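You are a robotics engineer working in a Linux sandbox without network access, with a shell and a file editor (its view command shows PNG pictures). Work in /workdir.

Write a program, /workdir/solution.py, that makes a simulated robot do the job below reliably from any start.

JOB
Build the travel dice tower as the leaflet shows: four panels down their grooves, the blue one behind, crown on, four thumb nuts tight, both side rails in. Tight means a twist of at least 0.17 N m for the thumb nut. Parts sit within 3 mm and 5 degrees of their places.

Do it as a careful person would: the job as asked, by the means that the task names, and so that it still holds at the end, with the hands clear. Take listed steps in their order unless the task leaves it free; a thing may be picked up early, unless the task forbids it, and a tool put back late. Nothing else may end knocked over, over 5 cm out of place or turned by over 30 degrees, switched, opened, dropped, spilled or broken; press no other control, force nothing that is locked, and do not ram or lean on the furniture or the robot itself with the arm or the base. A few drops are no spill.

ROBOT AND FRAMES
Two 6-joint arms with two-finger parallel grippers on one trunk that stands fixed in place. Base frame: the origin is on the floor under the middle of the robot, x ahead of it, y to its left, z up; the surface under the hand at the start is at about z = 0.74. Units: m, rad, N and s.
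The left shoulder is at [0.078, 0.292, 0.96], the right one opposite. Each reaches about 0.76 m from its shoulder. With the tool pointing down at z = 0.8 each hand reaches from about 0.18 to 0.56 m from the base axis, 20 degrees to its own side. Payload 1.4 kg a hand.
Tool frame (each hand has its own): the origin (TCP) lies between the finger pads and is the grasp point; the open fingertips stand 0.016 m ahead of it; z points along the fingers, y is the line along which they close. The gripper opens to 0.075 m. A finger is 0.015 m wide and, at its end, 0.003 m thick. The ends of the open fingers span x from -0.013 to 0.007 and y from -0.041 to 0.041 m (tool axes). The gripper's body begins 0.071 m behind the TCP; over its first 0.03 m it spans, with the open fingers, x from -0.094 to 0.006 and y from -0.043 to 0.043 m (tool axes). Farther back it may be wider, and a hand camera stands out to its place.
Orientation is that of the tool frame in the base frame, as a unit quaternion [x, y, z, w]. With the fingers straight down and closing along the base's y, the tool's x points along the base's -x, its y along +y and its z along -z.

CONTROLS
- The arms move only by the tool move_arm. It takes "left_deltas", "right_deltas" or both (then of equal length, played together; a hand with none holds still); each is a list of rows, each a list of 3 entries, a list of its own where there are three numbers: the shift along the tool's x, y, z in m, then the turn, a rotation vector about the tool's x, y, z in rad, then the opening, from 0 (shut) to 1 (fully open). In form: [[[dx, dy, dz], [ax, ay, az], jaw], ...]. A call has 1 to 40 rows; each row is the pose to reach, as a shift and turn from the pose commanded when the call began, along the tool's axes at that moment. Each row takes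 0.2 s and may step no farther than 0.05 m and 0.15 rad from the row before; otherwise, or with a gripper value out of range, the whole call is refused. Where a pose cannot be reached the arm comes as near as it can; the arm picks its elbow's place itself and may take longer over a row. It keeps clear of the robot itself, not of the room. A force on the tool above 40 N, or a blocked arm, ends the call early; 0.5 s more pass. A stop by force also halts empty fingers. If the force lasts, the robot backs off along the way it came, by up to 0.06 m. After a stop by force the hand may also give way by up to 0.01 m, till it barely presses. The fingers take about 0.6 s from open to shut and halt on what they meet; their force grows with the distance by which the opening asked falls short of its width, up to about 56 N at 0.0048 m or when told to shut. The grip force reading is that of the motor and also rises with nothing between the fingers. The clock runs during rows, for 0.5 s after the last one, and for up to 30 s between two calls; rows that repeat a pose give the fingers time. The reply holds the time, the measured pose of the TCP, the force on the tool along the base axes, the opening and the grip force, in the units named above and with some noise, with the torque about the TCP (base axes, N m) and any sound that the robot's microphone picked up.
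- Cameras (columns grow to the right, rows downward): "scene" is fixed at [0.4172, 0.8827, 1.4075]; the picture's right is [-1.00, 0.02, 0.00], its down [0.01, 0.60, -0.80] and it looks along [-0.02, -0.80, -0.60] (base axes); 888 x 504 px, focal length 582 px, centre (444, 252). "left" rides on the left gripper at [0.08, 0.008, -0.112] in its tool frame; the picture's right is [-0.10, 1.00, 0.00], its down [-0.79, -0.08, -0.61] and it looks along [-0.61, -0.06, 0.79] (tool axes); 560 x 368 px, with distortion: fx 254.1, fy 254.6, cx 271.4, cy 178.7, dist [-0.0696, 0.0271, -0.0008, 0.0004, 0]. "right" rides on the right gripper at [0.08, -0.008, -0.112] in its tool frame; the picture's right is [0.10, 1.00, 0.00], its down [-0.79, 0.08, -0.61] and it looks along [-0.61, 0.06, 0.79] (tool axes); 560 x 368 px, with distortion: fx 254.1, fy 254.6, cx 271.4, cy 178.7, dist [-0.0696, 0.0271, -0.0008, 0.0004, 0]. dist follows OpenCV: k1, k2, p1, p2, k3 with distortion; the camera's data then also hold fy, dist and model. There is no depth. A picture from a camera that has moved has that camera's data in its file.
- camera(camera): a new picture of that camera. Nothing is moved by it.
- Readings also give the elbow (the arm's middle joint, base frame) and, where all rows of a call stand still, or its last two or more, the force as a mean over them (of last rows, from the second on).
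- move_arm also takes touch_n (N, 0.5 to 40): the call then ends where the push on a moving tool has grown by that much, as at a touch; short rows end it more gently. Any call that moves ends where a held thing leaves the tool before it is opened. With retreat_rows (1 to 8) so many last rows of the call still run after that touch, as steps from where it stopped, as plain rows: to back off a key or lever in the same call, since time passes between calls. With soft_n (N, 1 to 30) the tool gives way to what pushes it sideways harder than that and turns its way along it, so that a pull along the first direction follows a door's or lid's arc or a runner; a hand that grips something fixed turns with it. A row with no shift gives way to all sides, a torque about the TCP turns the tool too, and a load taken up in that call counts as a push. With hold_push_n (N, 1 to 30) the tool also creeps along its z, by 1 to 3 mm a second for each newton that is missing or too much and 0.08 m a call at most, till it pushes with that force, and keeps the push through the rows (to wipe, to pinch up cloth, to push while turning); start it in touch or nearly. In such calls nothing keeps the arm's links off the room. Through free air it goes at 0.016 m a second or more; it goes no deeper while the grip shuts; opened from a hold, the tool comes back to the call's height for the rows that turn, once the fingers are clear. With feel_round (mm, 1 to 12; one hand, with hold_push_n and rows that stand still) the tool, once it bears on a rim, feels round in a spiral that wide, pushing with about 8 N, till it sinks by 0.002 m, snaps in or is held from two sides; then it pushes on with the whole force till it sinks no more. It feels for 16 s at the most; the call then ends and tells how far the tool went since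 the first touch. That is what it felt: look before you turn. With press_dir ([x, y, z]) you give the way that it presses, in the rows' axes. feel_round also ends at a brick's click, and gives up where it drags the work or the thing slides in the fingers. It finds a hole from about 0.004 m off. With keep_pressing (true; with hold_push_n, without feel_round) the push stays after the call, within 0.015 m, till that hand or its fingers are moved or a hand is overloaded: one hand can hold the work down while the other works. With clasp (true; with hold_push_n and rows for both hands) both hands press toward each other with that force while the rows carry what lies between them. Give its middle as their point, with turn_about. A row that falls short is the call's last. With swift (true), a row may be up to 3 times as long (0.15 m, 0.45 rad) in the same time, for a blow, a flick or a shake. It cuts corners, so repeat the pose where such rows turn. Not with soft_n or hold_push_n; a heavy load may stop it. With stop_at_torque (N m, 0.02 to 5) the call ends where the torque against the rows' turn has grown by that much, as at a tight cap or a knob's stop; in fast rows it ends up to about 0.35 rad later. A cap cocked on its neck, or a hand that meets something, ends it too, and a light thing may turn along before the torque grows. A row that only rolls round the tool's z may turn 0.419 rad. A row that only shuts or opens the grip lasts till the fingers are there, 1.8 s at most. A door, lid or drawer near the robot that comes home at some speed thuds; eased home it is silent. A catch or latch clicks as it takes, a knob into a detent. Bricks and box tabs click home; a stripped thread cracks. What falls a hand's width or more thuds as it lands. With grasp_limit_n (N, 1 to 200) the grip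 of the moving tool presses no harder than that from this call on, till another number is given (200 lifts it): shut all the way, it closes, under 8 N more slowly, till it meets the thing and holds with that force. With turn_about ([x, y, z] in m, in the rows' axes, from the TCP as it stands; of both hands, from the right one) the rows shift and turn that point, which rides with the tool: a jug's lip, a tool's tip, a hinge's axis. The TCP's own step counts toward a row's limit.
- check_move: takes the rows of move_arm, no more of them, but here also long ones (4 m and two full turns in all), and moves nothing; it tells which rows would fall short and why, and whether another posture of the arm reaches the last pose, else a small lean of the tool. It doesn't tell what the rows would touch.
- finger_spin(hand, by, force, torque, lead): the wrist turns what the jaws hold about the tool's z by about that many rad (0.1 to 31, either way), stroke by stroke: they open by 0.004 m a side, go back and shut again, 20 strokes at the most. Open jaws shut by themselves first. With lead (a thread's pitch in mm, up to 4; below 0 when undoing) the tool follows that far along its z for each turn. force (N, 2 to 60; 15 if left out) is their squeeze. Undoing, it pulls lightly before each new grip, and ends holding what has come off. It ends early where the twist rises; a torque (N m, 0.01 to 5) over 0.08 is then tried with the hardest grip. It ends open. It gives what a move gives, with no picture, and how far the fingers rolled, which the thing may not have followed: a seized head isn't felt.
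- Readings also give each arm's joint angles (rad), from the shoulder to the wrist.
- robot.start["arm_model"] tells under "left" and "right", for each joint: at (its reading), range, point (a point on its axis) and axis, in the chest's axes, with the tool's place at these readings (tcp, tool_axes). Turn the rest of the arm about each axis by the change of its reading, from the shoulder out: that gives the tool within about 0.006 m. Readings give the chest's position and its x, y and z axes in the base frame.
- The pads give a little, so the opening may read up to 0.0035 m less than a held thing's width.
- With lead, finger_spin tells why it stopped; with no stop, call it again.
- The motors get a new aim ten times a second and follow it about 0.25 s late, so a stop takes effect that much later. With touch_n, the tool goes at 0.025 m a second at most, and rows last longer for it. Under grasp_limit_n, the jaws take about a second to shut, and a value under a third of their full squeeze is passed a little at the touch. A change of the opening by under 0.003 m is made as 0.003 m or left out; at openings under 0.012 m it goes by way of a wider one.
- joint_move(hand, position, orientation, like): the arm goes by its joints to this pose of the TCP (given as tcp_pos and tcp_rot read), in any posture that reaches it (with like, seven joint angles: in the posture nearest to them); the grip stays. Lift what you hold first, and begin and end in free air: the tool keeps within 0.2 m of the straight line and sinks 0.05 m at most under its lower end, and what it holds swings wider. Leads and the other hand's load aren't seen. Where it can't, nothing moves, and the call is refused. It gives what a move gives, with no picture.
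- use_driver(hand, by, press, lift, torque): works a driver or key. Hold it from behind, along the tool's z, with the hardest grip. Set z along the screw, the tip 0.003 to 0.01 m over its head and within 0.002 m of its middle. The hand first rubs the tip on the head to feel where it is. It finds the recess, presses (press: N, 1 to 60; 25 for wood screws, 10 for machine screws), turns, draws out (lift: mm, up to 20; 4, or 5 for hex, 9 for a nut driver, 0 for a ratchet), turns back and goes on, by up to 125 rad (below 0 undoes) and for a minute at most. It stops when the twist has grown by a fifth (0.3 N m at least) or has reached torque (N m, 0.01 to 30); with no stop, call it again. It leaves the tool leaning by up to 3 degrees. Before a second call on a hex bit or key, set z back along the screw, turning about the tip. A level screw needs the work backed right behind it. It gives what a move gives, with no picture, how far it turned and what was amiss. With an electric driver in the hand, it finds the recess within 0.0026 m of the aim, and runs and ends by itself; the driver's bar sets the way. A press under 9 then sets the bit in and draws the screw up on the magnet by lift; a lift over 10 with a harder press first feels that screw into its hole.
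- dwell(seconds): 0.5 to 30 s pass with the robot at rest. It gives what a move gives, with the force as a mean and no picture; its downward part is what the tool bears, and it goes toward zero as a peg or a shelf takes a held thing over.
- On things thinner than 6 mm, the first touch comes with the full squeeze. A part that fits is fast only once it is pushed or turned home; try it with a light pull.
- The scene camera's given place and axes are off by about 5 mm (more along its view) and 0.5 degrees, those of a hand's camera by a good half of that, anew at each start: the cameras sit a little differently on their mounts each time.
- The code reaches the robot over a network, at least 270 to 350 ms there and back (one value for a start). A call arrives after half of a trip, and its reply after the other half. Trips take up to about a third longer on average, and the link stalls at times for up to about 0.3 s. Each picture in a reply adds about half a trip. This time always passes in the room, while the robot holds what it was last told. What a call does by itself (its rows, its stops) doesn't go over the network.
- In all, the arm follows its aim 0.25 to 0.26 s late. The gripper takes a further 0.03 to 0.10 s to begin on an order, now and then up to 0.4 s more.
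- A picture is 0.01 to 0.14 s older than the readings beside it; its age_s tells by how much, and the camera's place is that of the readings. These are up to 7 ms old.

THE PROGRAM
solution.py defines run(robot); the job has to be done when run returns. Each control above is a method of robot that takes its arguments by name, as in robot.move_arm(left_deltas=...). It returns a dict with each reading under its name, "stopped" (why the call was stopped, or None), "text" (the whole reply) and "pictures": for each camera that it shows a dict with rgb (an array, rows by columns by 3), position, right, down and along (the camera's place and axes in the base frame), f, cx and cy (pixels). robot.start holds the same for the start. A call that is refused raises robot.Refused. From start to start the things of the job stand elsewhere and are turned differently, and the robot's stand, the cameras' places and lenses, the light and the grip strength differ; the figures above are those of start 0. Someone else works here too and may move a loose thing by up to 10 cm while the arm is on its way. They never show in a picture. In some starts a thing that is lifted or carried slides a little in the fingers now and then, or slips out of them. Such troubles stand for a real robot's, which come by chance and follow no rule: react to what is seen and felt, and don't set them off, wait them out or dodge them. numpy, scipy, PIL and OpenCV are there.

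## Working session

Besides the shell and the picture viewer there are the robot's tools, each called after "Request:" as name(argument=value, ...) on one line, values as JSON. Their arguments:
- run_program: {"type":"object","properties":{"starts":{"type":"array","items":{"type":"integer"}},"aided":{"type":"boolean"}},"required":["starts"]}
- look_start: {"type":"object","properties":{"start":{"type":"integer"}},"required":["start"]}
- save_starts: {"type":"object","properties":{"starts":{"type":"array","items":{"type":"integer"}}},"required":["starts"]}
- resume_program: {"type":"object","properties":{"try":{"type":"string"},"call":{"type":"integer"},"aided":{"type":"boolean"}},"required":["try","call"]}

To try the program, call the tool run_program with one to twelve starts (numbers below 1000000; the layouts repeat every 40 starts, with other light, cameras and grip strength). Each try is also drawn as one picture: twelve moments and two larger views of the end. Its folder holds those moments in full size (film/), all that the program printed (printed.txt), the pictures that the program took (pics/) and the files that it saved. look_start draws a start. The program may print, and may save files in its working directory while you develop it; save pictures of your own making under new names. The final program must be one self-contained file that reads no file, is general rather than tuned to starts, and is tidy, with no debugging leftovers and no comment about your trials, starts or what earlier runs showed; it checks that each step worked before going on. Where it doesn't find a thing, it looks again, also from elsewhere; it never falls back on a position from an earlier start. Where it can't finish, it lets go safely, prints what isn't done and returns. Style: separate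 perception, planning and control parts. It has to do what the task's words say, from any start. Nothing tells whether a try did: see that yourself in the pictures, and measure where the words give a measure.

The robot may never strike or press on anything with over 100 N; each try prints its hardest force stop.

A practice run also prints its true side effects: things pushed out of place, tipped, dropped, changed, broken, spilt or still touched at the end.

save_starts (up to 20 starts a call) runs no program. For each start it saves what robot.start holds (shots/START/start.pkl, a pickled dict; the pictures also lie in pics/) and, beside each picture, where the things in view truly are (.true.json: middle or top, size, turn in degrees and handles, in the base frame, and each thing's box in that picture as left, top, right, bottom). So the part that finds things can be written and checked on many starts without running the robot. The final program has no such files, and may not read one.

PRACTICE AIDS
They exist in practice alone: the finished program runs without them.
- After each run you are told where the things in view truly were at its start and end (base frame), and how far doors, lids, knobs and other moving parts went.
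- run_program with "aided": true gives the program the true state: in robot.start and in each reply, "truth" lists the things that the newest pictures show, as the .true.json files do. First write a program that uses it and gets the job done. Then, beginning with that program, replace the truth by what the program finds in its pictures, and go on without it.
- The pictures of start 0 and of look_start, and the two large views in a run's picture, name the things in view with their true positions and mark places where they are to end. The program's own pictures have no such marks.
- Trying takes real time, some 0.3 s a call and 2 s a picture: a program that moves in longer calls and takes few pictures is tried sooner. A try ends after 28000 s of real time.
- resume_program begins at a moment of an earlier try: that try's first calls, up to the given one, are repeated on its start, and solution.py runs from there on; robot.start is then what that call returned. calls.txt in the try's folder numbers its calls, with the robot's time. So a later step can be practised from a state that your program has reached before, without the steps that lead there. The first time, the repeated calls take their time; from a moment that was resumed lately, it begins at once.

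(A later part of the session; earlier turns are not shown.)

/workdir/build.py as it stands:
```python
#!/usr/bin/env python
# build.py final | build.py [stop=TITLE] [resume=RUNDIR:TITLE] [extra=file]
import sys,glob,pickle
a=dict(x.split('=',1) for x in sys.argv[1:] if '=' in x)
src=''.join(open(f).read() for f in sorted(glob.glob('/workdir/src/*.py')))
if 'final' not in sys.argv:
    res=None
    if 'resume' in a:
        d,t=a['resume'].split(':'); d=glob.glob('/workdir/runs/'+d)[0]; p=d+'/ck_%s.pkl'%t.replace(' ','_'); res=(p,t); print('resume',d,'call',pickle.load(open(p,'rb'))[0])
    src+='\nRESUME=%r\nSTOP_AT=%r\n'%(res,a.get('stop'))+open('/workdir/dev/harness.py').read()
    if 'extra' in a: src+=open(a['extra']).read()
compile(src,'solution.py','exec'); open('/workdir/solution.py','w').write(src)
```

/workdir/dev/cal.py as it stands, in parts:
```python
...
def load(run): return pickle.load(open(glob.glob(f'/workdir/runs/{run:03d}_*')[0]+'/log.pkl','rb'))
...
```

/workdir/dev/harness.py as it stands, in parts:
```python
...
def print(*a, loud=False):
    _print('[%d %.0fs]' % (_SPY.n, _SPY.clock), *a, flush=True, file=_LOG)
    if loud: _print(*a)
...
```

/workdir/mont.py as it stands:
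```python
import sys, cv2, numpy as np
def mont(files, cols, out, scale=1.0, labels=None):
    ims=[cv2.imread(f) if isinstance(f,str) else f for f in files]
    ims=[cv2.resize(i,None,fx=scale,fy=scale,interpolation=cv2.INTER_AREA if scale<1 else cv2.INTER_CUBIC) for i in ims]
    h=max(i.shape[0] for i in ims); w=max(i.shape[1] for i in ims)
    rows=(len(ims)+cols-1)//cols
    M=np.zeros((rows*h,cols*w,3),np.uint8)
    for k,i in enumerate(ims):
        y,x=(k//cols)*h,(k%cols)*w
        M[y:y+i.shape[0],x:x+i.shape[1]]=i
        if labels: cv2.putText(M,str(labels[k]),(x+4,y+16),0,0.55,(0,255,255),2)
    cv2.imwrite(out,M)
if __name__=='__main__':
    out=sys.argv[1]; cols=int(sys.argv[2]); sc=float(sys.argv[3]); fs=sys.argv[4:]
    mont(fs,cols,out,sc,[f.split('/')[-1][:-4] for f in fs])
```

```bash
cd /workdir; python build.py; ls runs | tail -20; cat src/40_vision.py
```

```text
008_start15
008_start17
008_start2
008_start25
008_start28
008_start3
008_start33
008_start35
008_start39
008_start7
008_start9
009_start0
010_start0
010_start11
010_start12
010_start33
011_start0
011_start11
011_start12
011_start33


# ======================================================================
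# Perception
# ======================================================================

COLOURS = {  # from the logarithms of red, green and blue, with the fingers taken as grey
    'green': lambda r, g, b: ramp(g - r, 0.2, 0.4) * ramp(g - b, 0.0, 0.12),
    'blue': lambda r, g, b: ramp(b - r, 0.15, 0.4) * ramp(b - g, 0.1, 0.25),
    'red': lambda r, g, b: ramp(r - g, 0.25, 0.5) * ramp(b - g, -0.22, -0.08),
    'yellow': lambda r, g, b: ramp(1.9 * g - b - 0.9 * r, 0.25, 0.5) * ramp(r - g, -0.1, 0.05),
    'brass': lambda r, g, b: ramp(1.9 * g - b - 0.9 * r, 0.3, 0.55) * ramp(g - b, 0.45, 0.7) * ramp(r - g, -0.1, 0.05),
    'wood': lambda r, g, b: ramp(r - b, 0.24, 0.4) * ramp(r - g, 0.07, 0.14),
    'plain': lambda r, g, b: 1 - COLOURS['wood'](r, g, b),
}


class View:
    """A hand camera's picture, with its lens and the part of it that the gripper leaves free."""

    def __init__(self, hand, picture):
        self.hand, self.rgb = hand, np.asarray(picture['rgb'], np.float32) / 255
        self.height, self.width = self.rgb.shape[:2]
        self.focal = np.array([picture['f'], picture.get('fy', picture['f'])], float)
        self.centre = np.array([picture['cx'], picture['cy']], float) - 0.5
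        self.dist = np.array(picture.get('dist', np.zeros(5)), float)
        u, _, vt = np.linalg.svd(np.column_stack([picture['right'], picture['down'], picture['along']]))
        self.read_pose = pose(u @ vt, picture['position'])
        self.rgb *= 0.42 / max(float(np.median(self.rgb[:self.height // 2])), 0.02)
        self.tone = np.sqrt(self.rgb)
        self.free = np.ones((self.height, self.width), np.uint8)
        self.white = np.zeros(3, np.float32)
        self.cache = {}

    def mask_gripper(self, tool, opening):
        """Leaves out the gripper (tool: its pose in the camera) and takes its grey as white."""
        covered = np.zeros_like(self.free)
        for P in gripper_hulls(opening):
            uv = np.clip(self.project(apply(tool, P)), -2000, 2000)
            cv2.fillConvexPoly(covered, cv2.convexHull(np.rint(uv).astype(np.int32)), 1)
        self.free = 1 - cv2.dilate(covered, np.ones((5, 5), np.uint8))
        logs = np.log(self.rgb[cv2.erode(covered, np.ones((15, 15), np.uint8)) > 0] + 0.02)
        self.white = np.median(logs - logs.mean(1, keepdims=True), 0)
        self.cache = {}

    def project(self, P):
        depth = np.maximum(P[..., 2], 1e-3)
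        x, y = P[..., 0] / depth, P[..., 1] / depth
        k1, k2, p1, p2, k3 = self.dist
        r2 = np.minimum(x * x + y * y, 4.0)
        g = 1 + r2 * (k1 + r2 * (k2 + r2 * k3))
        return np.stack([x * g + 2 * p1 * x * y + p2 * (r2 + 2 * x * x),
                         y * g + p1 * (r2 + 2 * y * y) + 2 * p2 * x * y], -1) * self.focal + self.centre

    def sample(self, image, uv, layer=None):
        """The image's values at these pixels; 0 off the picture and on the gripper."""
        u, v = np.rint(uv[..., 0]), np.rint(uv[..., 1])
        inside = (u > 2) & (u < self.width - 3) & (v > 2) & (v < self.height - 3)
        u, v = np.where(inside, u, 0).astype(int), np.where(inside, v, 0).astype(int)
        return (image[v, u] if layer is None else image[layer, v, u]) * (inside & (self.free[v, u] > 0))

    def shows(self, P):
        """Whether points (in the camera) fall on the free part of the picture."""
        return (self.sample(self.free, self.project(P)) > 0) & (P[..., 2] > 0.02)

    def colour(self, name):
        if name not in self.cache:
            logs = np.log(cv2.GaussianBlur(self.rgb, (0, 0), 0.8) + 0.02) - self.white
            self.cache[name] = COLOURS[name](*cv2.split(logs))
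        return self.cache[name]

    def edge_layers(self, blur):
        """How much edge there is near each pixel, for each of twelve directions."""
        if 'edges' not in self.cache:
            tone = cv2.GaussianBlur(self.tone, (0, 0), 0.8)
            grey = tone.mean(2, keepdims=True)
            tone = np.concatenate([grey * 3 ** 0.5, 2 * (tone - grey)], 2)
            gx, gy = cv2.Sobel(tone, -1, 1, 0, scale=0.125), cv2.Sobel(tone, -1, 0, 1, scale=0.125)
            a, b = (gx * gx - gy * gy).sum(2), 2 * (gx * gy).sum(2)
            power, angle = np.hypot(a, b), np.arctan2(b, a)
            power = power / (power + 0.045 ** 2) * self.free
            self.cache['edges'] = [power * np.exp(3 * (np.cos(angle - k * math.pi / 6) - 1)) for k in range(12)]
        if blur not in self.cache:
            wide = int(4 * blur + 6) | 1
            self.cache[blur] = np.stack([cv2.GaussianBlur(e, (0, 0), blur) - cv2.blur(cv2.blur(e, (wide, wide)), (wide, wide))
                                         for e in self.cache['edges']]) * np.float32(1.5 + blur)
        return self.cache[blur]

    def nearest_edges(self, uv, normal, reach):
        """For each point: the offset (px) along its normal to the likeliest edge, and that edge's weight."""
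        s = np.arange(-2 * reach - 2, 2 * reach + 3) * 0.5
        along = np.column_stack([normal[:, 1], -normal[:, 0]])
        profile = 0
        for t in (-1.2, 0, 1.2):
            X = (uv[:, None] + s[:, None] * normal[:, None] + t * along[:, None]).astype(np.float32)
            profile = profile + cv2.remap(self.tone, X[..., 0], X[..., 1], cv2.INTER_CUBIC, borderMode=cv2.BORDER_REPLICATE) / 3
        step = profile[:, 2:] - profile[:, :-2]
        grey = step.mean(2, keepdims=True)
        m = np.sqrt(3 * grey[..., 0] ** 2 + 4 * ((step - grey) ** 2).sum(2))
        inner, s = m[:, 1:-1], s[2:-2]
        peak = (inner >= m[:, :-2]) & (inner > m[:, 2:]) & (inner > 0.02)
        rank = np.where(peak, np.sqrt(inner) * np.exp(-0.5 * (s / (0.6 * reach)) ** 2), 0)
        i, k = np.arange(len(uv)), rank.argmax(1)
        a, b, c = m[i, k], m[i, k + 1], m[i, k + 2]
        offset = s[k] + 0.25 * np.clip((a - c) / np.minimum(a - 2 * b + c, -1e-6), -1, 1)
        return offset, np.where(rank[i, k] > 0, np.minimum(b / 0.1, 1.0), 0)


class Fit:
    """Fits one shape to one view. Poses are the shape's in the camera; `others` may hide it."""

    def __init__(self, view, shape, others, rng):
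        self.view, self.shape, self.others, self.rng = view, shape, others, rng

    def unhidden(self, C, P, inner=False):
        """With `inner`, a point inside the shape stands for the surface in front of it."""
        seen = ~self.shape.hides(inv(C)[:3, 3], P) | (inner and self.shape.distance(P) < 0)
        seen[seen] = ~self.others.hides(np.zeros(3), apply(C, P[seen]))
        return seen

    def outline(self, C):
        """The visible edge points with their directions, pixels, normals and weights."""
        P, D = self.shape.edges(inv(C)[:3, 3])
        Pc = apply(C, P)
        uv = self.view.project(Pc)
        tangent = self.view.project(apply(C, P + self.shape.step * D)) - uv
        length = np.linalg.norm(tangent, axis=1)
        seen = self.view.shows(Pc) & (length > 0.3)
        seen[seen] = self.unhidden(C, P[seen])
        normal = tangent[seen, ::-1] * (-1, 1) / length[seen, None]
        return P[seen], D[seen], uv[seen], normal, np.minimum(1, length[seen] / 2.5)

    def colour_scores(self, C, poses):
        score = np.zeros(len(poses))
        for colour, P, gain in self.shape.patches:
            P = P[self.unhidden(C, P, True)]
            if len(P):
                score += gain * self.view.sample(self.view.colour(colour), self.view.project(apply(poses, P))).mean(1)
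        return score

    def scores(self, C, poses, blur, count):
        """How well each pose explains the picture, going by what is visible at the pose C."""
        P, D = self.shape.edges(inv(C)[:3, 3])
        pick = self.rng.permutation(len(P))[:4 * count]
        pick = pick[self.unhidden(C, P[pick])][:count]
        if len(pick) < 8:
            return np.zeros(len(poses))
        uv = self.view.project(apply(poses, P[pick]))
        tangent = self.view.project(apply(poses, P[pick] + MM * D[pick])) - uv
        layer = np.rint(np.arctan2(tangent[..., 0], -tangent[..., 1]) * 12 / math.pi).astype(int) % 12
        weight = np.linalg.norm(tangent, axis=2)
        edges = (self.view.sample(self.view.edge_layers(blur), uv, layer) * weight).sum(1) / (weight.sum(1) + 1e-9)
        return edges + self.colour_scores(C, poses)

    def search(self, C, cov, blurs, count=200):
        """A cross-entropy search round the pose C, whose twist has this covariance."""
        mean, spread, stiff = np.zeros(6), cov, np.linalg.inv(cov)
        centre = pose(None, self.shape.middle)
        to_centre = adjoint(inv(centre))

        def posed(x):
            return C @ centre @ twist(to_centre @ x) @ inv(centre)
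        for blur in blurs:
            X = mean + self.rng.standard_normal((count, 6)) @ np.linalg.cholesky(spread).T
            score = self.scores(posed(mean), np.array([posed(x) for x in X]), blur, 200) - 0.002 * (X @ stiff * X).sum(1)
            best = X[np.argsort(-score)[:count // 10]]
            spread = 0.7 * (best - mean).T @ (best - mean) / len(best) + 0.15 * spread
            mean = best[:len(best) // 2].mean(0)
        return posed(mean)

    def refine(self, C, expected, cov, reaches=(3, 2, 2)):
        """Robust least squares on the edges, from C and held loosely to the expected pose."""
        stiff = 0.1 * np.linalg.inv(cov)
        for reach in reaches:
            P, _, uv, normal, share = self.outline(C)
            if len(P) < 12:
                return None
            offset, weight = self.view.nearest_edges(uv, normal, reach)
            Pc = apply(C, P)
            G = np.column_stack([((self.view.project(Pc + 1e-5 * C[:3, k]) - uv) * normal).sum(1) for k in range(3)]) / 1e-5
            J, x, home = np.hstack([G, np.cross(P, G)]), np.zeros(6), untwist(inv(C) @ expected)
            for _ in range(6):
                W = share * weight / (1 + ((offset - J @ x) / (0.2 * reach + 0.1)) ** 2) ** 2
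                H = J.T @ (J * W[:, None])
                x = np.linalg.solve(H + stiff, J.T @ (W * offset) + stiff @ home)
            C = C @ twist(x)
        rest = offset - J @ x
        matched = share * (np.abs(rest) < 0.7) * ramp(weight, 0.15, 0.4)
        return Sighting(C, H, J.T @ (W * rest), matched.sum() / share.sum(), share.sum(), self.colour_share(C))

    def colour_share(self, C):
        """How much of the shape's own colour shows where it should (1 if that is not in view)."""
        values = []
        for colour, P, gain in self.shape.patches:
            P = apply(C, P[self.unhidden(C, P, True)])
            if gain > 0:
                values += list(self.view.sample(self.view.colour(colour), self.view.project(P[self.view.shows(P)])))
        return float(np.mean(values)) if len(values) > 2 else 1.0

    def best(self, C, cov, tries=2):
        """The best fit near an expected pose."""
        corners = self.shape.corners[apply(C, self.shape.corners)[:, 2] > 0.03]
        if not len(corners):
            return None
        uv = self.view.project(apply(C, corners))
        moves = [self.view.project(apply(C @ twist(0.01 * x), corners)) - uv for x in np.linalg.cholesky(cov).T]
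        doubt = 100 * np.median(np.linalg.norm(moves, axis=(0, 2)))
        blurs = [b for b in (6, 6, 4, 4, 2.5, 2.5, 1.5, 1.5) if b < max(2.6, 0.8 * doubt)]
        starts = [C] + [self.search(C, 1.5 * cov, blurs) for _ in range(tries if doubt > 1.0 else 0)]
        found = [s for s in (self.refine(start, C, cov) for start in starts) if s]
        return max(found, key=Sighting.merit, default=None)


class Sighting:
    """A fitted pose with the edges' information about it and how well the shape matched."""

    def __init__(self, C, information, gradient, matched, size, colour):
        self.C, self.information, self.gradient = C, information, gradient
        self.matched, self.size, self.colour = matched, size, colour

    def merit(self):
        return self.matched * self.size / (self.size + 10) * (0.5 + 0.5 * self.colour)
```

Request:
run_program(starts=[0,11,33,12], aided=true)

```text
start 0: the program ran to its end; ended at 357 s after 148 calls; force stops 0; side effects: none; picture: runs/012_start0/film.png
truly, at the start (base frame, m): tower frame middle [0.443, 0.12, 0.827], turned -27.0 degrees; short yellow panel middle [0.378, 0.462, 0.798], turned -92.0 degrees; clear panel middle [0.399, 0.346, 0.815], turned -92.0 degrees; blue panel middle [0.488, 0.459, 0.815], turned -92.0 degrees; tall red panel middle [0.459, 0.344, 0.814], turned -92.0 degrees; square crown middle [0.489, -0.121, 0.752], turned -95.0 degrees; side rail middle [0.398, -0.239, 0.761], turned 59.0 degrees; side rail middle [0.399, -0.102, 0.761], turned -95.0 degrees; thumb nut middle [0.526, -0.232, 0.753], turned 72.0 degrees; thumb nut middle [0.515, -0.279, 0.753], turned -95.0 degrees; thumb nut middle [0.462, -0.218, 0.753], turned -95.0 degrees; thumb nut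 middle [0.466, -0.288, 0.753], turned 173.0 degrees; fittings tray middle [0.463, -0.171, 0.746], turned -95.0 degrees; panel stand middle [0.431, 0.403, 0.753], turned -92.0 degrees
truly, at the end (base frame, m): tower frame middle [0.343, 0.112, 0.827], turned -72.0 degrees; short yellow panel middle [0.332, 0.145, 0.841], turned -162.0 degrees; clear panel middle [0.399, 0.346, 0.815], turned -92.0 degrees; blue panel middle [0.369, 0.179, 0.825], turned 108.0 degrees; tall red panel middle [0.319, 0.185, 0.825], turned 18.0 degrees; square crown middle [0.489, -0.121, 0.752], turned -95.0 degrees; side rail middle [0.398, -0.239, 0.761], turned 59.0 degrees; side rail middle [0.399, -0.102, 0.761], turned -95.0 degrees; thumb nut middle [0.526, -0.232, 0.753], turned 72.0 degrees; thumb nut middle [0.515, -0.279, 0.753], turned -95.0 degrees; thumb nut middle [0.462, -0.218, 0.753], turned -95.0 degrees; thumb nut middle [0.466, -0.288, 0.753], turned 173.0 degrees; panel stand middle [0.431, 0.403, 0.753], turned -92.0 degrees; fittings tray middle [0.463, -0.171, 0.746], turned -95.0 degrees; travel tower leaflet middle [0.753, -0.116, 0.873], turned -104.0 degrees
fit the yellow: the yellow did not go in
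fit the blue: the blue is not home
fit the blue: the blue is not home
fit the blue: the blue is not home
fit the blue: the blue is not home
NOT DONE fit the blue

start 11: the program ran to its end; ended at 251 s after 103 calls; force stops 0; side effects: none; picture: runs/012_start11/film.png
truly, at the start (base frame, m): tower frame middle [0.331, -0.025, 0.827], turned -159.0 degrees; short yellow panel middle [0.261, 0.297, 0.798], turned -91.0 degrees; clear panel middle [0.285, 0.181, 0.815], turned -91.0 degrees; blue panel middle [0.372, 0.296, 0.815], turned -91.0 degrees; tall red panel middle [0.345, 0.18, 0.814], turned -91.0 degrees; square crown middle [0.361, -0.26, 0.752], turned -85.0 degrees; side rail middle [0.28, -0.383, 0.761], turned -85.0 degrees; side rail middle [0.269, -0.258, 0.761], turned -85.0 degrees; thumb nut middle [0.409, -0.355, 0.753], turned -85.0 degrees; thumb nut middle [0.414, -0.411, 0.753], turned -85.0 degrees; thumb nut middle [0.351, -0.361, 0.753], turned -85.0 degrees; thumb nut middle [0.356, -0.416, 0.753], turned -85.0 degrees; fittings tray middle [0.344, -0.314, 0.746], turned -85.0 degrees; panel stand middle [0.316, 0.238, 0.753], turned -91.0 degrees; travel tower leaflet middle [0.596, -0.265, 0.873], turned -90.0 degrees
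truly, at the end (base frame, m): tower frame middle [0.281, -0.02, 0.827], turned -91.0 degrees; short yellow panel middle [0.282, 0.014, 0.841], turned 179.0 degrees; clear panel middle [0.285, 0.181, 0.815], turned -91.0 degrees; blue panel middle [0.371, 0.296, 0.815], turned -91.0 degrees; tall red panel middle [0.284, 0.056, 0.825], turned -1.0 degrees; square crown middle [0.361, -0.26, 0.752], turned -85.0 degrees; side rail middle [0.28, -0.383, 0.761], turned -85.0 degrees; side rail middle [0.269, -0.258, 0.761], turned -85.0 degrees; thumb nut middle [0.409, -0.355, 0.753], turned -85.0 degrees; thumb nut middle [0.414, -0.411, 0.753], turned -85.0 degrees; thumb nut middle [0.351, -0.361, 0.753], turned -85.0 degrees; thumb nut middle [0.356, -0.416, 0.753], turned -85.0 degrees; panel stand middle [0.316, 0.238, 0.753], turned -91.0 degrees; fittings tray middle [0.344, -0.314, 0.746], turned -85.0 degrees; travel tower leaflet middle [0.596, -0.265, 0.873], turned -90.0 degrees
fit the yellow: the left arm has no free way
fit the red: the red is not home
fit the red: the red is not home
fit the red: the red is not home
fit the red: the red is not home
NOT DONE fit the red

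start 33: the program ran to its end; ended at 272 s after 106 calls; force stops 0; side effects: none; picture: runs/012_start33/film.png
truly, at the start (base frame, m): tower frame middle [0.536, 0.059, 0.827], turned 31.0 degrees; short yellow panel middle [0.428, 0.389, 0.798], turned -84.0 degrees; clear panel middle [0.465, 0.276, 0.815], turned -84.0 degrees; blue panel middle [0.538, 0.4, 0.815], turned -84.0 degrees; tall red panel middle [0.524, 0.282, 0.814], turned -84.0 degrees; square crown middle [0.554, -0.162, 0.752], turned -91.0 degrees; side rail middle [0.473, -0.289, 0.761], turned -91.0 degrees; side rail middle [0.475, -0.163, 0.761], turned -91.0 degrees; thumb nut middle [0.604, -0.275, 0.753], turned -91.0 degrees; thumb nut middle [0.603, -0.331, 0.753], turned -91.0 degrees; thumb nut middle [0.53, -0.263, 0.753], turned 175.0 degrees; thumb nut middle [0.548, -0.348, 0.753], turned -25.0 degrees; panel stand middle [0.489, 0.337, 0.753], turned -84.0 degrees; fittings tray middle [0.544, -0.227, 0.746], turned -91.0 degrees
truly, at the end (base frame, m): tower frame middle [0.401, 0.077, 0.827], turned -90.0 degrees; short yellow panel middle [0.401, 0.111, 0.841], turned -180.0 degrees; clear panel middle [0.465, 0.276, 0.815], turned -84.0 degrees; blue panel middle [0.538, 0.4, 0.815], turned -84.0 degrees; tall red panel middle [0.401, 0.153, 0.825], turned 0.0 degrees; square crown middle [0.554, -0.162, 0.752], turned -91.0 degrees; side rail middle [0.473, -0.289, 0.761], turned -91.0 degrees; side rail middle [0.475, -0.163, 0.761], turned -91.0 degrees; thumb nut middle [0.604, -0.275, 0.753], turned -91.0 degrees; thumb nut middle [0.603, -0.331, 0.753], turned -91.0 degrees; thumb nut middle [0.53, -0.263, 0.753], turned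 175.0 degrees; thumb nut middle [0.548, -0.348, 0.753], turned -25.0 degrees; panel stand middle [0.489, 0.337, 0.753], turned -84.0 degrees; fittings tray middle [0.544, -0.227, 0.746], turned -91.0 degrees
fit the red: the red is not home
fit the red: the red is not home
fit the red: the red is not home
fit the red: the red is not home
NOT DONE fit the red

start 12: the program ran to its end; ended at 241 s after 91 calls; force stops 0; side effects: none; picture: runs/012_start12/film.png
truly, at the start (base frame, m): tower frame middle [0.452, -0.024, 0.827], turned -89.0 degrees; short yellow panel middle [0.358, 0.329, 0.798], turned -101.0 degrees; clear panel middle [0.36, 0.21, 0.815], turned -101.0 degrees; blue panel middle [0.466, 0.308, 0.815], turned -101.0 degrees; tall red panel middle [0.419, 0.199, 0.814], turned -101.0 degrees; square crown middle [0.453, -0.272, 0.752], turned -88.0 degrees; side rail middle [0.365, -0.39, 0.761], turned -88.0 degrees; side rail middle [0.36, -0.265, 0.761], turned -88.0 degrees; thumb nut middle [0.495, -0.37, 0.753], turned -88.0 degrees; thumb nut middle [0.497, -0.426, 0.753], turned -88.0 degrees; thumb nut middle [0.437, -0.372, 0.753], turned -88.0 degrees; thumb nut middle [0.439, -0.428, 0.753], turned -88.0 degrees; fittings tray middle [0.432, -0.325, 0.746], turned -88.0 degrees; panel stand middle [0.401, 0.261, 0.753], turned -101.0 degrees; travel tower leaflet middle [0.708, -0.25, 0.873], turned -86.0 degrees
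truly, at the end (base frame, m): tower frame middle [0.306, -0.026, 0.827], turned -90.0 degrees; short yellow panel middle [0.306, 0.008, 0.841], turned -180.0 degrees; clear panel middle [0.36, 0.21, 0.815], turned -101.0 degrees; blue panel middle [0.466, 0.308, 0.815], turned -101.0 degrees; tall red panel middle [0.419, 0.199, 0.814], turned -101.0 degrees; square crown middle [0.453, -0.272, 0.752], turned -88.0 degrees; side rail middle [0.365, -0.39, 0.761], turned -88.0 degrees; side rail middle [0.36, -0.265, 0.761], turned -88.0 degrees; thumb nut middle [0.495, -0.37, 0.753], turned -88.0 degrees; thumb nut middle [0.497, -0.426, 0.753], turned -88.0 degrees; thumb nut middle [0.437, -0.372, 0.753], turned -88.0 degrees; thumb nut middle [0.439, -0.428, 0.753], turned -88.0 degrees; panel stand middle [0.401, 0.261, 0.753], turned -101.0 degrees; fittings tray middle [0.432, -0.325, 0.746], turned -88.0 degrees
fit the yellow: the yellow is not home
fit the yellow: the yellow is not home
fit the yellow: the yellow is not home
fit the yellow: the yellow is not home
NOT DONE fit the yellow
```

```bash
cd /workdir; for s in 12 0; do echo "##### $s"; sed -n '/fit the yellow/,$p' runs/012_start$s/log.txt | cut -c1-220; done
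```

```text
##### 12
[56 168s] ===== fit the yellow
[58 173s]   see l stand True (0.80 n124 c1.0 s23) moved 0.4 0.0 0.4s
[58 173s]   see l yellow True (0.86 n216 c1.0 s13) moved 1.7 0.3 0.2s
[62 181s] gripped yellow 0.0041 [-0.0006  0.0007 -0.0004 -0.0013  0.0022 -0.0028]
[64 183s]   see l yellow True (0.78 n193 c1.0 s4) moved 2.3 1.0 0.2s
[68 198s]   see r frame True (0.63 n1127 c0.9 s4) moved 0.1 0.1 0.6s
[68 198s]   see r yellow True (0.62 n147 c1.0 s14) moved 3.9 0.4 0.2s
[69 198s]   see l frame True (0.74 n596 c1.0 s18) moved 0.1 0.0 0.4s
[69 198s]   see l yellow True (0.68 n191 c1.0 s3) moved 0.2 0.1 0.0s
[69 198s] watch [32.0897 18.8106  7.6495  0.1044  0.1615  0.0064] doubt 0.49
[71 203s]   see r frame True (0.66 n1159 c0.9 s3) moved 0.1 0.0 0.1s
[71 203s]   see r yellow True (0.65 n144 c1.0 s9) moved 2.1 0.2 0.2s
[72 203s]   see l frame True (0.77 n694 c1.0 s9) moved 0.0 0.0 0.4s
[72 203s]   see l yellow True (0.70 n191 c1.0 s1) moved 0.1 0.0 0.0s
[72 203s] watch [33.6389 -1.2437  7.5938  0.0941  0.1672  0.0101] doubt 0.41
[77 216s] steer [38.5  -2.   -4.    0.1   0.16] -> [34.4126 -3.5972 -6.6195  0.1061  0.1629  0.0078] [1.6, -0.9, 0.5]
[78 220s] steer [43.5   0.   -4.    0.1   0.08] -> [38.8268  0.8651 -6.058   0.1138  0.0797  0.0033] [4.4, -4.9, 1.7]
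[79 225s] steer [ 40.   0. -16.   0.   0.] -> [ 37.9156  -0.8061 -15.3307   0.0163  -0.0024  -0.0007] [-0.6, 0.2, -1.0]
[80 228s] steer [ 39.5      0.     -70.3307] -> [ 37.9787  -0.8526 -65.3141   0.0078   0.0035  -0.0036] [-0.1, -1.0, 2.2]
[81 231s] steer [  39.5    0.  -108.5] -> [  38.4208   -0.4633 -103.0847    0.0061    0.003    -0.0016] [0.3, -0.9, 4.8]
[84 235s]   see l frame True (0.71 n1212 c1.0 s15) moved 0.1 0.0 0.4s
[84 235s]   see l yellow True (0.66 n135 c0.9 s16) moved 3.2 0.5 0.1s
[85 235s]   see r frame True (0.66 n1076 c0.9 s3) moved 0.0 0.0 0.1s
[85 235s]   see r yellow True (0.75 n66 c1.0 s2) moved 0.6 0.1 0.0s
[85 235s] seated [-0.0008  0.0002  0.0025  0.005  -0.0021 -0.0028]
[85 235s] fit the yellow: the yellow is not home
[86 235s]   see l frame True (0.71 n1204 c1.0 s6) moved 0.0 0.0 0.1s
[86 235s]   see l yellow True (0.63 n137 c0.9 s4) moved 0.2 0.1 0.0s
[87 235s]   see r frame True (0.65 n1079 c0.9 s1) moved 0.0 0.0 0.1s
[87 235s]   see r yellow True (0.74 n66 c1.0 s1) moved 0.0 0.0 0.0s
[87 235s] seated [-0.0012  0.0003  0.0025  0.0061 -0.0024 -0.0028]
[87 235s] fit the yellow: the yellow is not home
[88 235s]   see l frame True (0.69 n1199 c1.0 s3) moved 0.0 0.0 0.1s
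[88 235s]   see l yellow True (0.65 n138 c0.9 s2) moved 0.1 0.0 0.0s
[89 235s]   see r frame True (0.65 n1081 c0.9 s1) moved 0.0 0.0 0.1s
[89 235s]   see r yellow True (0.69 n67 c1.0 s1) moved 0.0 0.0 0.0s
[89 235s] seated [-0.0013  0.0003  0.0025  0.0064 -0.0025 -0.003 ]
[89 235s] fit the yellow: the yellow is not home
[90 235s]   see l frame True (0.70 n1196 c1.0 s2) moved 0.0 0.0 0.1s
[90 235s]   see l yellow True (0.65 n137 c0.9 s2) moved 0.1 0.0 0.0s
[91 235s]   see r frame True (0.65 n1081 c0.9 s1) moved 0.0 0.0 0.1s
[91 235s]   see r yellow True (0.71 n67 c1.0 s1) moved 0.0 0.0 0.0s
[91 235s] seated [-0.0014  0.0003  0.0024  0.0065 -0.0029 -0.0032]
[91 235s] fit the yellow: the yellow is not home
[91 235s] NOT DONE fit the yellow
##### 0
[44 127s] ===== fit the yellow
[46 134s]   see l stand True (0.90 n124 c1.0 s3) moved 0.5 0.1 0.3s
[46 134s]   see l yellow True (0.73 n211 c0.8 s15) moved 1.3 0.8 0.1s
[50 142s] gripped yellow 0.0041 [ 0.0005 -0.0001  0.0002 -0.0002  0.0045 -0.0032]
[52 144s]   see l yellow True (0.80 n178 c0.9 s0) moved 0.7 0.5 0.2s
[55 156s]   see r frame True (0.83 n1338 c1.0 s4) moved 0.1 0.1 0.6s
[55 156s]   see r yellow True (0.85 n200 c1.0 s16) moved 1.7 0.9 0.2s
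[56 156s]   see l frame True (0.82 n629 c1.0 s7) moved 0.1 0.0 0.4s
[56 156s]   see l yellow True (0.77 n177 c1.0 s5) moved 0.2 0.1 0.0s
[56 156s] watch [30.125  21.1181 10.7117  0.1145  0.1557 -0.0025] doubt 0.41
[58 160s]   see r frame True (0.85 n1270 c1.0 s4) moved 0.0 0.0 0.1s
[58 160s]   see r yellow True (0.81 n200 c1.0 s5) moved 1.3 0.2 0.2s
[59 160s]   see l frame True (0.73 n683 c1.0 s16) moved 0.1 0.0 0.4s
[59 160s]   see l yellow True (0.80 n177 c1.0 s2) moved 0.1 0.0 0.0s
[59 160s] watch [30.5212 -3.4     6.5392  0.1029  0.164   0.0097] doubt 0.33
[64 172s] steer [38.5  -2.   -4.    0.1   0.16] -> [34.6669 -1.4612 -3.8569  0.1066  0.1586 -0.0058] [2.5, -0.5, 0.5]
[65 176s] steer [43.5   0.   -4.    0.1   0.08] -> [38.728   0.9942 -3.9887  0.1197  0.0817 -0.0052] [1.5, 0.3, -0.6]
[66 181s] steer [ 40.   0. -16.   0.   0.] -> [ 38.1711   0.2849 -14.631    0.0179  -0.0027  -0.0074] [-0.7, 0.0, 0.4]
[67 184s] steer [ 39.5     0.    -69.631] -> [ 37.058    1.1638 -64.2904   0.0126  -0.0006  -0.0107] [0.3, 0.5, 2.9]
[68 187s] steer [  39.5    0.  -108.5] -> [  37.1705    2.8573 -100.6986    0.0098   -0.0006   -0.0164] [1.6, -0.4, 3.3]
[69 188s] steer [  39.5    0.  -108.5] -> [  37.2675    2.9179 -101.4057    0.0098   -0.0006   -0.0164] [0.5, -0.1, 4.9]
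[70 194s] fit the yellow: the yellow did not go in
[72 196s]   see r frame True (0.83 n1346 c1.0 s4) moved 0.0 0.0 0.5s
[72 196s]   see r yellow True (0.83 n203 c1.0 s4) moved 1.1 0.2 0.2s
[73 196s]   see l frame True (0.81 n623 c1.0 s5) moved 0.0 0.0 0.4s
[73 196s]   see l yellow True (0.79 n178 c1.0 s5) moved 0.1 0.0 0.0s
[73 196s] watch [30.3474 21.0328  8.7688  0.0943  0.158  -0.0045] doubt 0.34
[75 201s]   see r frame True (0.84 n1279 c1.0 s3) moved 0.0 0.0 0.1s
[75 201s]   see r yellow True (0.83 n201 c1.0 s7) moved 1.6 0.2 0.2s
[76 201s]   see l frame True (0.78 n661 c1.0 s13) moved 0.0 0.0 0.4s
[76 201s]   see l yellow True (0.78 n178 c1.0 s3) moved 0.0 0.0 0.0s
[76 201s] watch [32.9184 -1.0143  7.1484  0.0955  0.1694  0.008 ] doubt 0.30
[79 209s] steer [38.5  -2.   -4.    0.1   0.16] -> [34.5266 -2.6028 -4.7059  0.1094  0.1557  0.0017] [1.0, -0.3, -0.6]
[80 213s] steer [43.5   0.   -4.    0.1   0.08] -> [38.8972  0.8142 -3.647   0.1144  0.0844  0.0015] [1.5, -1.1, -1.0]
[81 218s] steer [ 40.   0. -16.   0.   0.] -> [ 38.3351  -0.5541 -14.5521   0.0097  -0.0061  -0.0071] [-3.2, 2.2, -2.8]
[82 221s] steer [ 39.5      0.     -69.5521] -> [ 37.3335   0.5601 -67.9295   0.0077  -0.0047  -0.0065] [-2.7, 1.5, -1.1]
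[83 223s] steer [  39.5    0.  -108.5] -> [  36.986     2.028  -104.6357    0.009    -0.0024   -0.0103] [0.2, -0.8, 2.3]
[86 227s]   see l frame True (0.74 n1237 c1.0 s8) moved 0.2 0.0 0.5s
[86 227s]   see l yellow True (0.77 n138 c1.0 s23) moved 1.7 0.4 0.2s
[87 227s]   see r frame True (0.82 n1315 c1.0 s2) moved 0.0 0.0 0.1s
[87 227s]   see r yellow True (0.77 n74 c1.0 s0) moved 0.2 0.1 0.0s
[87 227s] seated [-0.0009  0.0004  0.0016  0.0068 -0.0044 -0.0007]
[87 227s] ===== fit the red
[89 233s]   see l stand True (0.92 n118 c1.0 s3) moved 0.3 0.1 0.4s
[89 233s]   see l red True (0.82 n223 c1.0 s28) moved 1.1 1.5 0.2s
[94 243s] gripped red 0.0041 [-0.0006  0.0014  0.     -0.0047  0.0021  0.0029]
[96 245s]   see l red True (0.63 n206 c0.7 s6) moved 3.1 0.9 0.2s
[99 258s]   see r frame True (0.80 n534 c1.0 s2) moved 0.1 0.1 0.4s
[99 258s]   see r red True (0.83 n206 c0.9 s23) moved 3.6 0.8 0.2s
[100 258s]   see l frame True (0.83 n213 c1.0 s6) moved 0.0 0.0 0.3s
[100 258s]   see l red True (0.87 n207 c1.0 s6) moved 0.1 0.1 0.0s
[100 258s] watch [26.6149 20.0899  9.7122  0.0982  0.1639  0.0117] doubt 0.35
[102 262s]   see r frame True (0.81 n530 c1.0 s3) moved 0.0 0.0 0.4s
[102 262s]   see r red True (0.70 n163 c0.8 s6) moved 1.8 0.3 0.2s
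[103 262s]   see l frame True (0.83 n147 c1.0 s7) moved 0.0 0.0 0.3s
[103 262s]   see l red True (0.88 n206 c1.0 s2) moved 0.1 0.0 0.0s
[103 262s] watch [32.4422 -2.3952  8.0717  0.0994  0.1603  0.0055] doubt 0.31
[105 268s] steer [38.5  -2.   -4.    0.1   0.16] -> [35.6025 -1.457  -3.6612  0.106   0.1614 -0.0033] [2.8, 0.3, 0.8]
[106 272s] steer [43.5   0.   -4.    0.1   0.08] -> [39.7204 -0.4928 -4.7397  0.1121  0.0865  0.0002] [0.4, 1.2, -0.2]
[107 276s] steer [ 40.   0. -16.   0.   0.] -> [ 39.7298   1.1288 -17.3146   0.0028   0.0026  -0.0093] [-1.1, -0.6, -1.9]
[108 279s] steer [ 39.5      0.     -72.3146] -> [ 38.7225   0.4831 -71.0076   0.0052   0.003   -0.0051] [0.2, -0.3, -0.6]
[109 282s] steer [  39.5       0.     -126.0076] -> [  37.4372   -0.7254 -123.1674    0.0057   -0.0021    0.0003] [0.0, 0.4, -0.1]
[110 284s] steer [  39.5    0.  -140.5] -> [  36.8251   -0.4202 -134.5268    0.0074   -0.0023    0.0006] [-0.8, -0.7, 4.9]
[113 288s]   see l frame True (0.78 n519 c1.0 s7) moved 0.3 0.0 0.4s
[113 288s]   see l red True (0.74 n132 c0.8 s14) moved 3.1 0.6 0.2s
[114 288s]   see r frame True (0.80 n398 c1.0 s3) moved 0.0 0.0 0.3s
[114 288s]   see r red True (0.70 n86 c0.7 s7) moved 1.1 0.2 0.0s
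[114 288s] seated [ 0.0004 -0.0001  0.0021  0.001   0.0073  0.0021]
[114 288s] ===== fit the blue
[116 294s]   see l stand True (0.82 n148 c1.0 s3) moved 0.2 0.0 0.4s
[116 294s]   see l blue True (0.85 n146 c1.0 s2) moved 0.7 0.5 0.1s
[121 304s] gripped blue 0.0041 [ 0.0004 -0.0004  0.0006 -0.0035  0.0024  0.0045]
[123 306s]   see l blue True (0.87 n139 c0.9 s2) moved 2.7 0.7 0.2s
[126 319s]   see r frame True (0.78 n999 c1.0 s1) moved 0.0 0.0 0.4s
[126 319s]   see r blue True (0.77 n199 c1.0 s11) moved 5.6 1.1 0.1s
[127 319s]   see l frame True (0.85 n415 c1.0 s15) moved 0.2 0.0 0.3s
[127 319s]   see l blue True (0.86 n135 c0.9 s4) moved 0.1 0.1 0.0s
[127 319s] watch [36.1063 24.2963 10.6093  0.0732  0.1691 -0.0022] doubt 0.48
[129 323s]   see r frame True (0.78 n968 c1.0 s2) moved 0.0 0.0 0.1s
[129 323s]   see r blue True (0.92 n198 c1.0 s2) moved 0.7 0.1 0.2s
[130 323s]   see l frame True (0.84 n307 c1.0 s12) moved 0.1 0.0 0.4s
[130 323s]   see l blue True (0.86 n133 c0.9 s4) moved 0.1 0.1 0.0s
[130 323s] watch [34.1883 -4.9846  7.9716  0.0944  0.1497  0.005 ] doubt 0.40
[133 331s] steer [38.5  -2.   -4.    0.1   0.16] -> [36.5426  0.3465 -3.597   0.1074  0.1586 -0.0055] [4.2, -1.5, 1.9]
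[134 335s] steer [43.5   0.   -4.    0.1   0.08] -> [40.1523  1.7476 -3.3287  0.1088  0.0828 -0.0077] [1.5, -0.4, -1.4]
[135 340s] steer [ 40.   0. -16.   0.   0.] -> [ 39.0409   0.8615 -14.0222   0.0071  -0.0033  -0.0096] [0.0, -0.3, -0.6]
[136 343s] steer [ 39.5      0.     -69.0222] -> [ 38.1254   1.6125 -68.4624   0.006   -0.0019  -0.0103] [0.6, 1.0, 0.4]
[137 346s] steer [  39.5       0.     -123.4624] -> [  36.807     3.023  -118.5154    0.0131    0.0028   -0.0168] [0.2, 0.8, 0.8]
[138 348s] steer [  39.5    0.  -140.5] -> [  36.6157    3.2877 -136.2206    0.0111    0.0036   -0.0154] [-0.6, 0.1, 3.7]
[141 351s]   see l frame True (0.75 n586 c0.9 s2) moved 0.1 0.0 0.4s
[141 351s]   see l blue True (0.79 n50 c1.0 s18) moved 7.0 0.2 0.1s
[142 351s]   see r frame True (0.81 n904 c1.0 s1) moved 0.0 0.0 0.1s
[142 351s]   see r blue False (0.45 n53 c0.8 s2) moved 0.0 0.0 0.0s
[142 351s] seated [0.0001 0.0001 0.007  0.0003 0.0059 3.1405]
[142 351s] fit the blue: the blue is not home
[143 351s]   see l frame True (0.75 n557 c0.9 s1) moved 0.0 0.0 0.1s
[143 351s]   see l blue True (0.81 n49 c1.0 s3) moved 0.7 0.0 0.2s
[144 351s]   see r frame True (0.81 n900 c1.0 s1) moved 0.0 0.0 0.1s
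[144 351s]   see r blue False (0.49 n54 c0.9 s2) moved 0.0 0.0 0.0s
[144 351s] seated [0.0001 0.0001 0.0077 0.0004 0.0063 3.1402]
[144 351s] fit the blue: the blue is not home
[145 351s]   see l frame True (0.78 n539 c1.0 s1) moved 0.0 0.0 0.1s
[145 351s]   see l blue True (0.79 n50 c1.0 s2) moved 0.4 0.0 0.0s
[146 351s]   see r frame True (0.79 n901 c1.0 s0) moved 0.0 0.0 0.1s
[146 351s]   see r blue True (0.51 n53 c0.9 s1) moved 0.0 0.1 0.0s
[146 351s] seated [0.0001 0.0001 0.0081 0.0041 0.0069 3.1404]
[146 351s] fit the blue: the blue is not home
[147 351s]   see l frame True (0.79 n538 c1.0 s1) moved 0.0 0.0 0.1s
[147 351s]   see l blue True (0.79 n50 c1.0 s2) moved 0.1 0.0 0.0s
[148 351s]   see r frame True (0.81 n901 c1.0 s1) moved 0.0 0.0 0.1s
[148 351s]   see r blue False (0.42 n54 c0.9 s0) moved 0.0 0.0 0.0s
[148 351s] seated [0.0001 0.0001 0.0082 0.0044 0.0068 3.1403]
[148 351s] fit the blue: the blue is not home
[148 351s] NOT DONE fit the blue
```

```bash
cd /workdir; cat show.py dev/off.py; python - <<'E'
import pickle
L=pickle.load(open('runs/012_start0/calls.pkl','rb'))
for e in L[::-1]:
    t=e['r'].get('truth')
    if t: 
        for x in t: print(x)
        break
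E
python show.py 012_start0 141 142 113 114 sc=1.6 cols=2
```

```text
# show.py RUNGLOB n1 n2 .. [sc=1] [cols=3] [names=a,b] [raw] [fit] [crop=x0,y0,x1,y1] : overlays of the believed world on picture calls
exec(open('/workdir/dev/off.py').read())
a=dict(x.split('=',1) for x in sys.argv[2:] if '=' in x); ims=[]; ns=[int(x) for x in sys.argv[2:] if x.isdigit()]
if not ns: ns=[int(f[-8:-4]) for f in sorted(_g.glob('/workdir/runs/'+sys.argv[1]+'/p[0-9]*.png'))]
for n in ns:
    w,v=snap(sys.argv[1],n); names=[k.replace('_',' ') for k in a['names'].split(',')] if 'names' in a else w.known()
    if 'fit' in sys.argv:
        for k in names: print(n,k,w.recognise(v,k,SHOVED))
    crop=tuple(map(int,a['crop'].split(','))) if 'crop' in a else None
    ims.append(draw(v,[] if 'raw' in sys.argv else [m for k in names for m in marks(w,v,k)],int(a.get('sc',1)),crop))
mont(ims,int(a.get('cols',3)),'/workdir/v/m.png',float(a.get('z',1)),ns)
# offline helpers: exec this file
import glob as _g, sys, pickle, time, os
for _f in sorted(_g.glob('/workdir/src/*.py')): exec(compile(open(_f).read(),_f,'exec'))
sys.path[:0]=['/workdir','/workdir/dev']
from mont import mont
np.set_printoptions(precision=3,suppress=True,linewidth=190)
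def draw(view, items, sc=2, crop=None, gamma=0.7):
    im=(255*np.clip(view.rgb[:,:,::-1]*1.1,0,1)**gamma).astype(np.uint8)
    im[(cv2.dilate(view.free,np.ones((3,3),np.uint8))-view.free)>0]=(255,200,0)
    im=cv2.resize(im,None,fx=sc,fy=sc,interpolation=cv2.INTER_CUBIC)
    for uv,col in items:
        for u,v in (uv+0.5)*sc-0.5:
            if abs(u)<9999 and abs(v)<9999: cv2.circle(im,(int(round(u*16)),int(round(v*16))),11,col,-1,cv2.LINE_AA,4)
    if crop: im=im[crop[1]*sc:crop[3]*sc,crop[0]*sc:crop[2]*sc]
    return np.ascontiguousarray(im[::-1,::-1])
def marks(w,view,name,C=None,shape=None):
    f=w.fitter(view,name,shape); P,D,uv,n,sh=f.outline(w.expect(view.hand,name)[0] if C is None else C)
    if not len(P): return []
    off,wt=view.nearest_edges(uv,n,2); g=(abs(off)<0.7)&(wt>0)
    return [(uv[g],(0,255,0)),(uv[~g],(0,0,255))]
def overlay(w,view,names=None,**kw): return draw(view,[m for n in (names or w.known()) for m in marks(w,view,n)],**kw)
def start_of(s): return pickle.load(open(f'/workdir/shots/{s}/start.pkl','rb'))
def snap(run,n):
    """World and view as they were at picture call n of a run dir (glob)."""
    d=_g.glob('/workdir/runs/'+run)[0]; S=pickle.load(open(d+'/p%04d.pkl'%n,'rb')); w=World(start_of(0))
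    w.x,w.P,w.q,w.opening,w.mount,w.table_edge=S['x'],S['P'],S['q'],S['opening'],S['mount'],S['edge']
    for k,(p,T) in S['things'].items(): w.things[k].parent,w.things[k].T=p,T
    pic=dict(S['e']['pic'],rgb=cv2.imread(d+'/p%04d.png'%n)[:,:,::-1])
    return w,w.view(S['e']['kw']['camera'],pic)
{'name': 'tower frame', 'centre': [0.343, 0.112, 0.827], 'size': [0.24, 0.136, 0.174], 'yaw': -72.0, 'tilt': 0, 'foot_top_z': [0.74, 0.914]}
{'name': 'short yellow panel', 'centre': [0.332, 0.145, 0.841], 'size': [0.079, 0.053, 0.102], 'yaw': -162.0, 'tilt': 1, 'foot_top_z': [0.79, 0.892]}
{'name': 'clear panel', 'centre': [0.399, 0.346, 0.815], 'size': [0.079, 0.005, 0.134], 'yaw': -92.0, 'tilt': 0, 'foot_top_z': [0.748, 0.882]}
{'name': 'blue panel', 'centre': [0.369, 0.179, 0.825], 'size': [0.079, 0.005, 0.134], 'yaw': 108.0, 'tilt': 0, 'foot_top_z': [0.758, 0.892]}
{'name': 'tall red panel', 'centre': [0.319, 0.185, 0.825], 'size': [0.079, 0.053, 0.134], 'yaw': 18.0, 'tilt': 0, 'foot_top_z': [0.758, 0.892]}
{'name': 'square crown', 'centre': [0.489, -0.121, 0.752], 'size': [0.118, 0.118, 0.012], 'yaw': -95.0, 'tilt': 0, 'foot_top_z': [0.746, 0.758]}
{'name': 'side rail', 'centre': [0.398, -0.239, 0.761], 'size': [0.096, 0.01, 0.03], 'yaw': 59.0, 'tilt': 0, 'foot_top_z': [0.746, 0.776]}
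{'name': 'side rail', 'centre': [0.399, -0.102, 0.761], 'size': [0.096, 0.01, 0.03], 'yaw': -95.0, 'tilt': 0, 'foot_top_z': [0.746, 0.776]}
{'name': 'thumb nut', 'centre': [0.526, -0.232, 0.753], 'size': [0.024, 0.024, 0.015], 'yaw': 72.0, 'tilt': 0, 'foot_top_z': [0.746, 0.761]}
{'name': 'thumb nut', 'centre': [0.515, -0.279, 0.753], 'size': [0.024, 0.024, 0.015], 'yaw': -95.0, 'tilt': 0, 'foot_top_z': [0.746, 0.761]}
{'name': 'thumb nut', 'centre': [0.462, -0.218, 0.753], 'size': [0.024, 0.024, 0.015], 'yaw': -95.0, 'tilt': 0, 'foot_top_z': [0.746, 0.761]}
{'name': 'thumb nut', 'centre': [0.466, -0.288, 0.753], 'size': [0.024, 0.024, 0.015], 'yaw': 173.0, 'tilt': 0, 'foot_top_z': [0.746, 0.761]}
{'name': 'panel stand', 'centre': [0.431, 0.403, 0.753], 'size': [0.23, 0.17, 0.026], 'yaw': -92.0, 'tilt': 0, 'foot_top_z': [0.74, 0.766]}
{'name': 'fittings tray', 'centre': [0.463, -0.171, 0.746], 'size': [0.28, 0.215, 0.013], 'yaw': -95.0, 'tilt': 0, 'foot_top_z': [0.74, 0.753]}
{'name': 'travel tower leaflet', 'centre': [0.753, -0.116, 0.873], 'size': [0.42, 0.193, 0.265], 'yaw': -104.0, 'tilt': 0, 'foot_top_z': [0.74, 1.005]}Traceback (most recent call last):
  File "/workdir/show.py", line 10, in <module>
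    ims.append(draw(v,[] if 'raw' in sys.argv else [m for k in names for m in marks(w,v,k)],int(a.get('sc',1)),crop))
                                                                                            ~~~^^^^^^^^^^^^^^^
ValueError: invalid literal for int() with base 10: '1.6'
```

View /workdir/v/m.png

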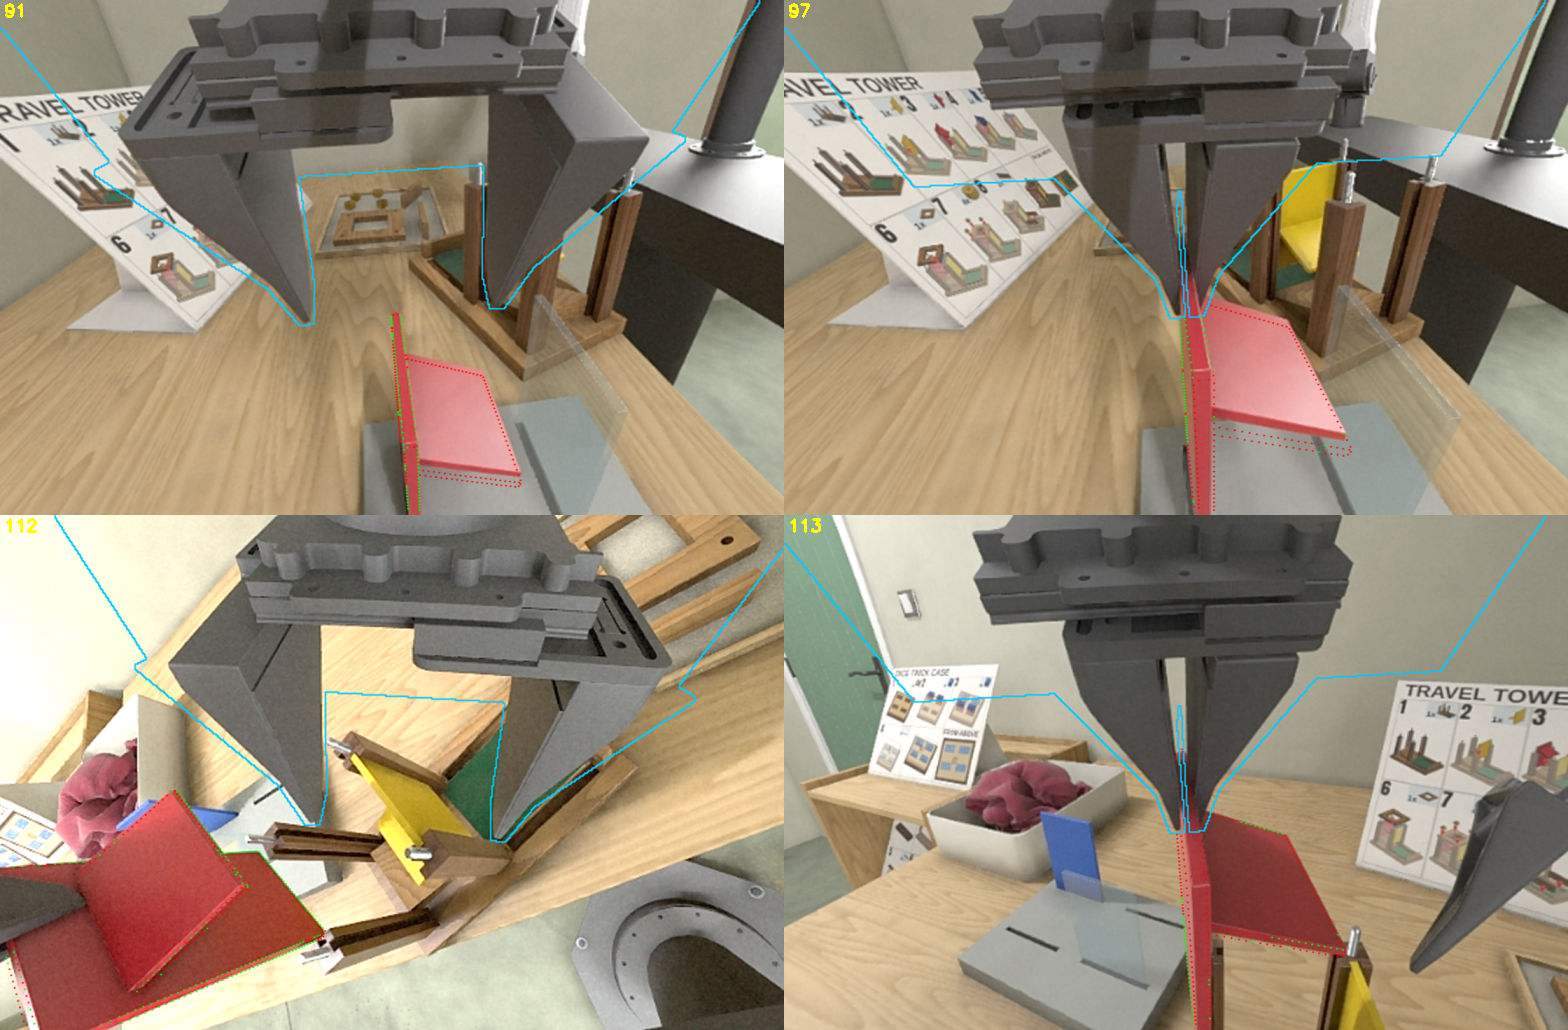

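```bash
cd /workdir; python show.py 012_start0 145 146 113 114 sc=2 cols=2 z=0.8 fit names=frame,yellow,red,blue
```

```text
145 frame True
145 yellow True
145 red True
145 blue True
146 frame True
146 yellow True
146 red True
146 blue True
113 frame True
113 yellow True
113 red True
113 blue True
114 frame True
114 yellow True
114 red True
114 blue None
```

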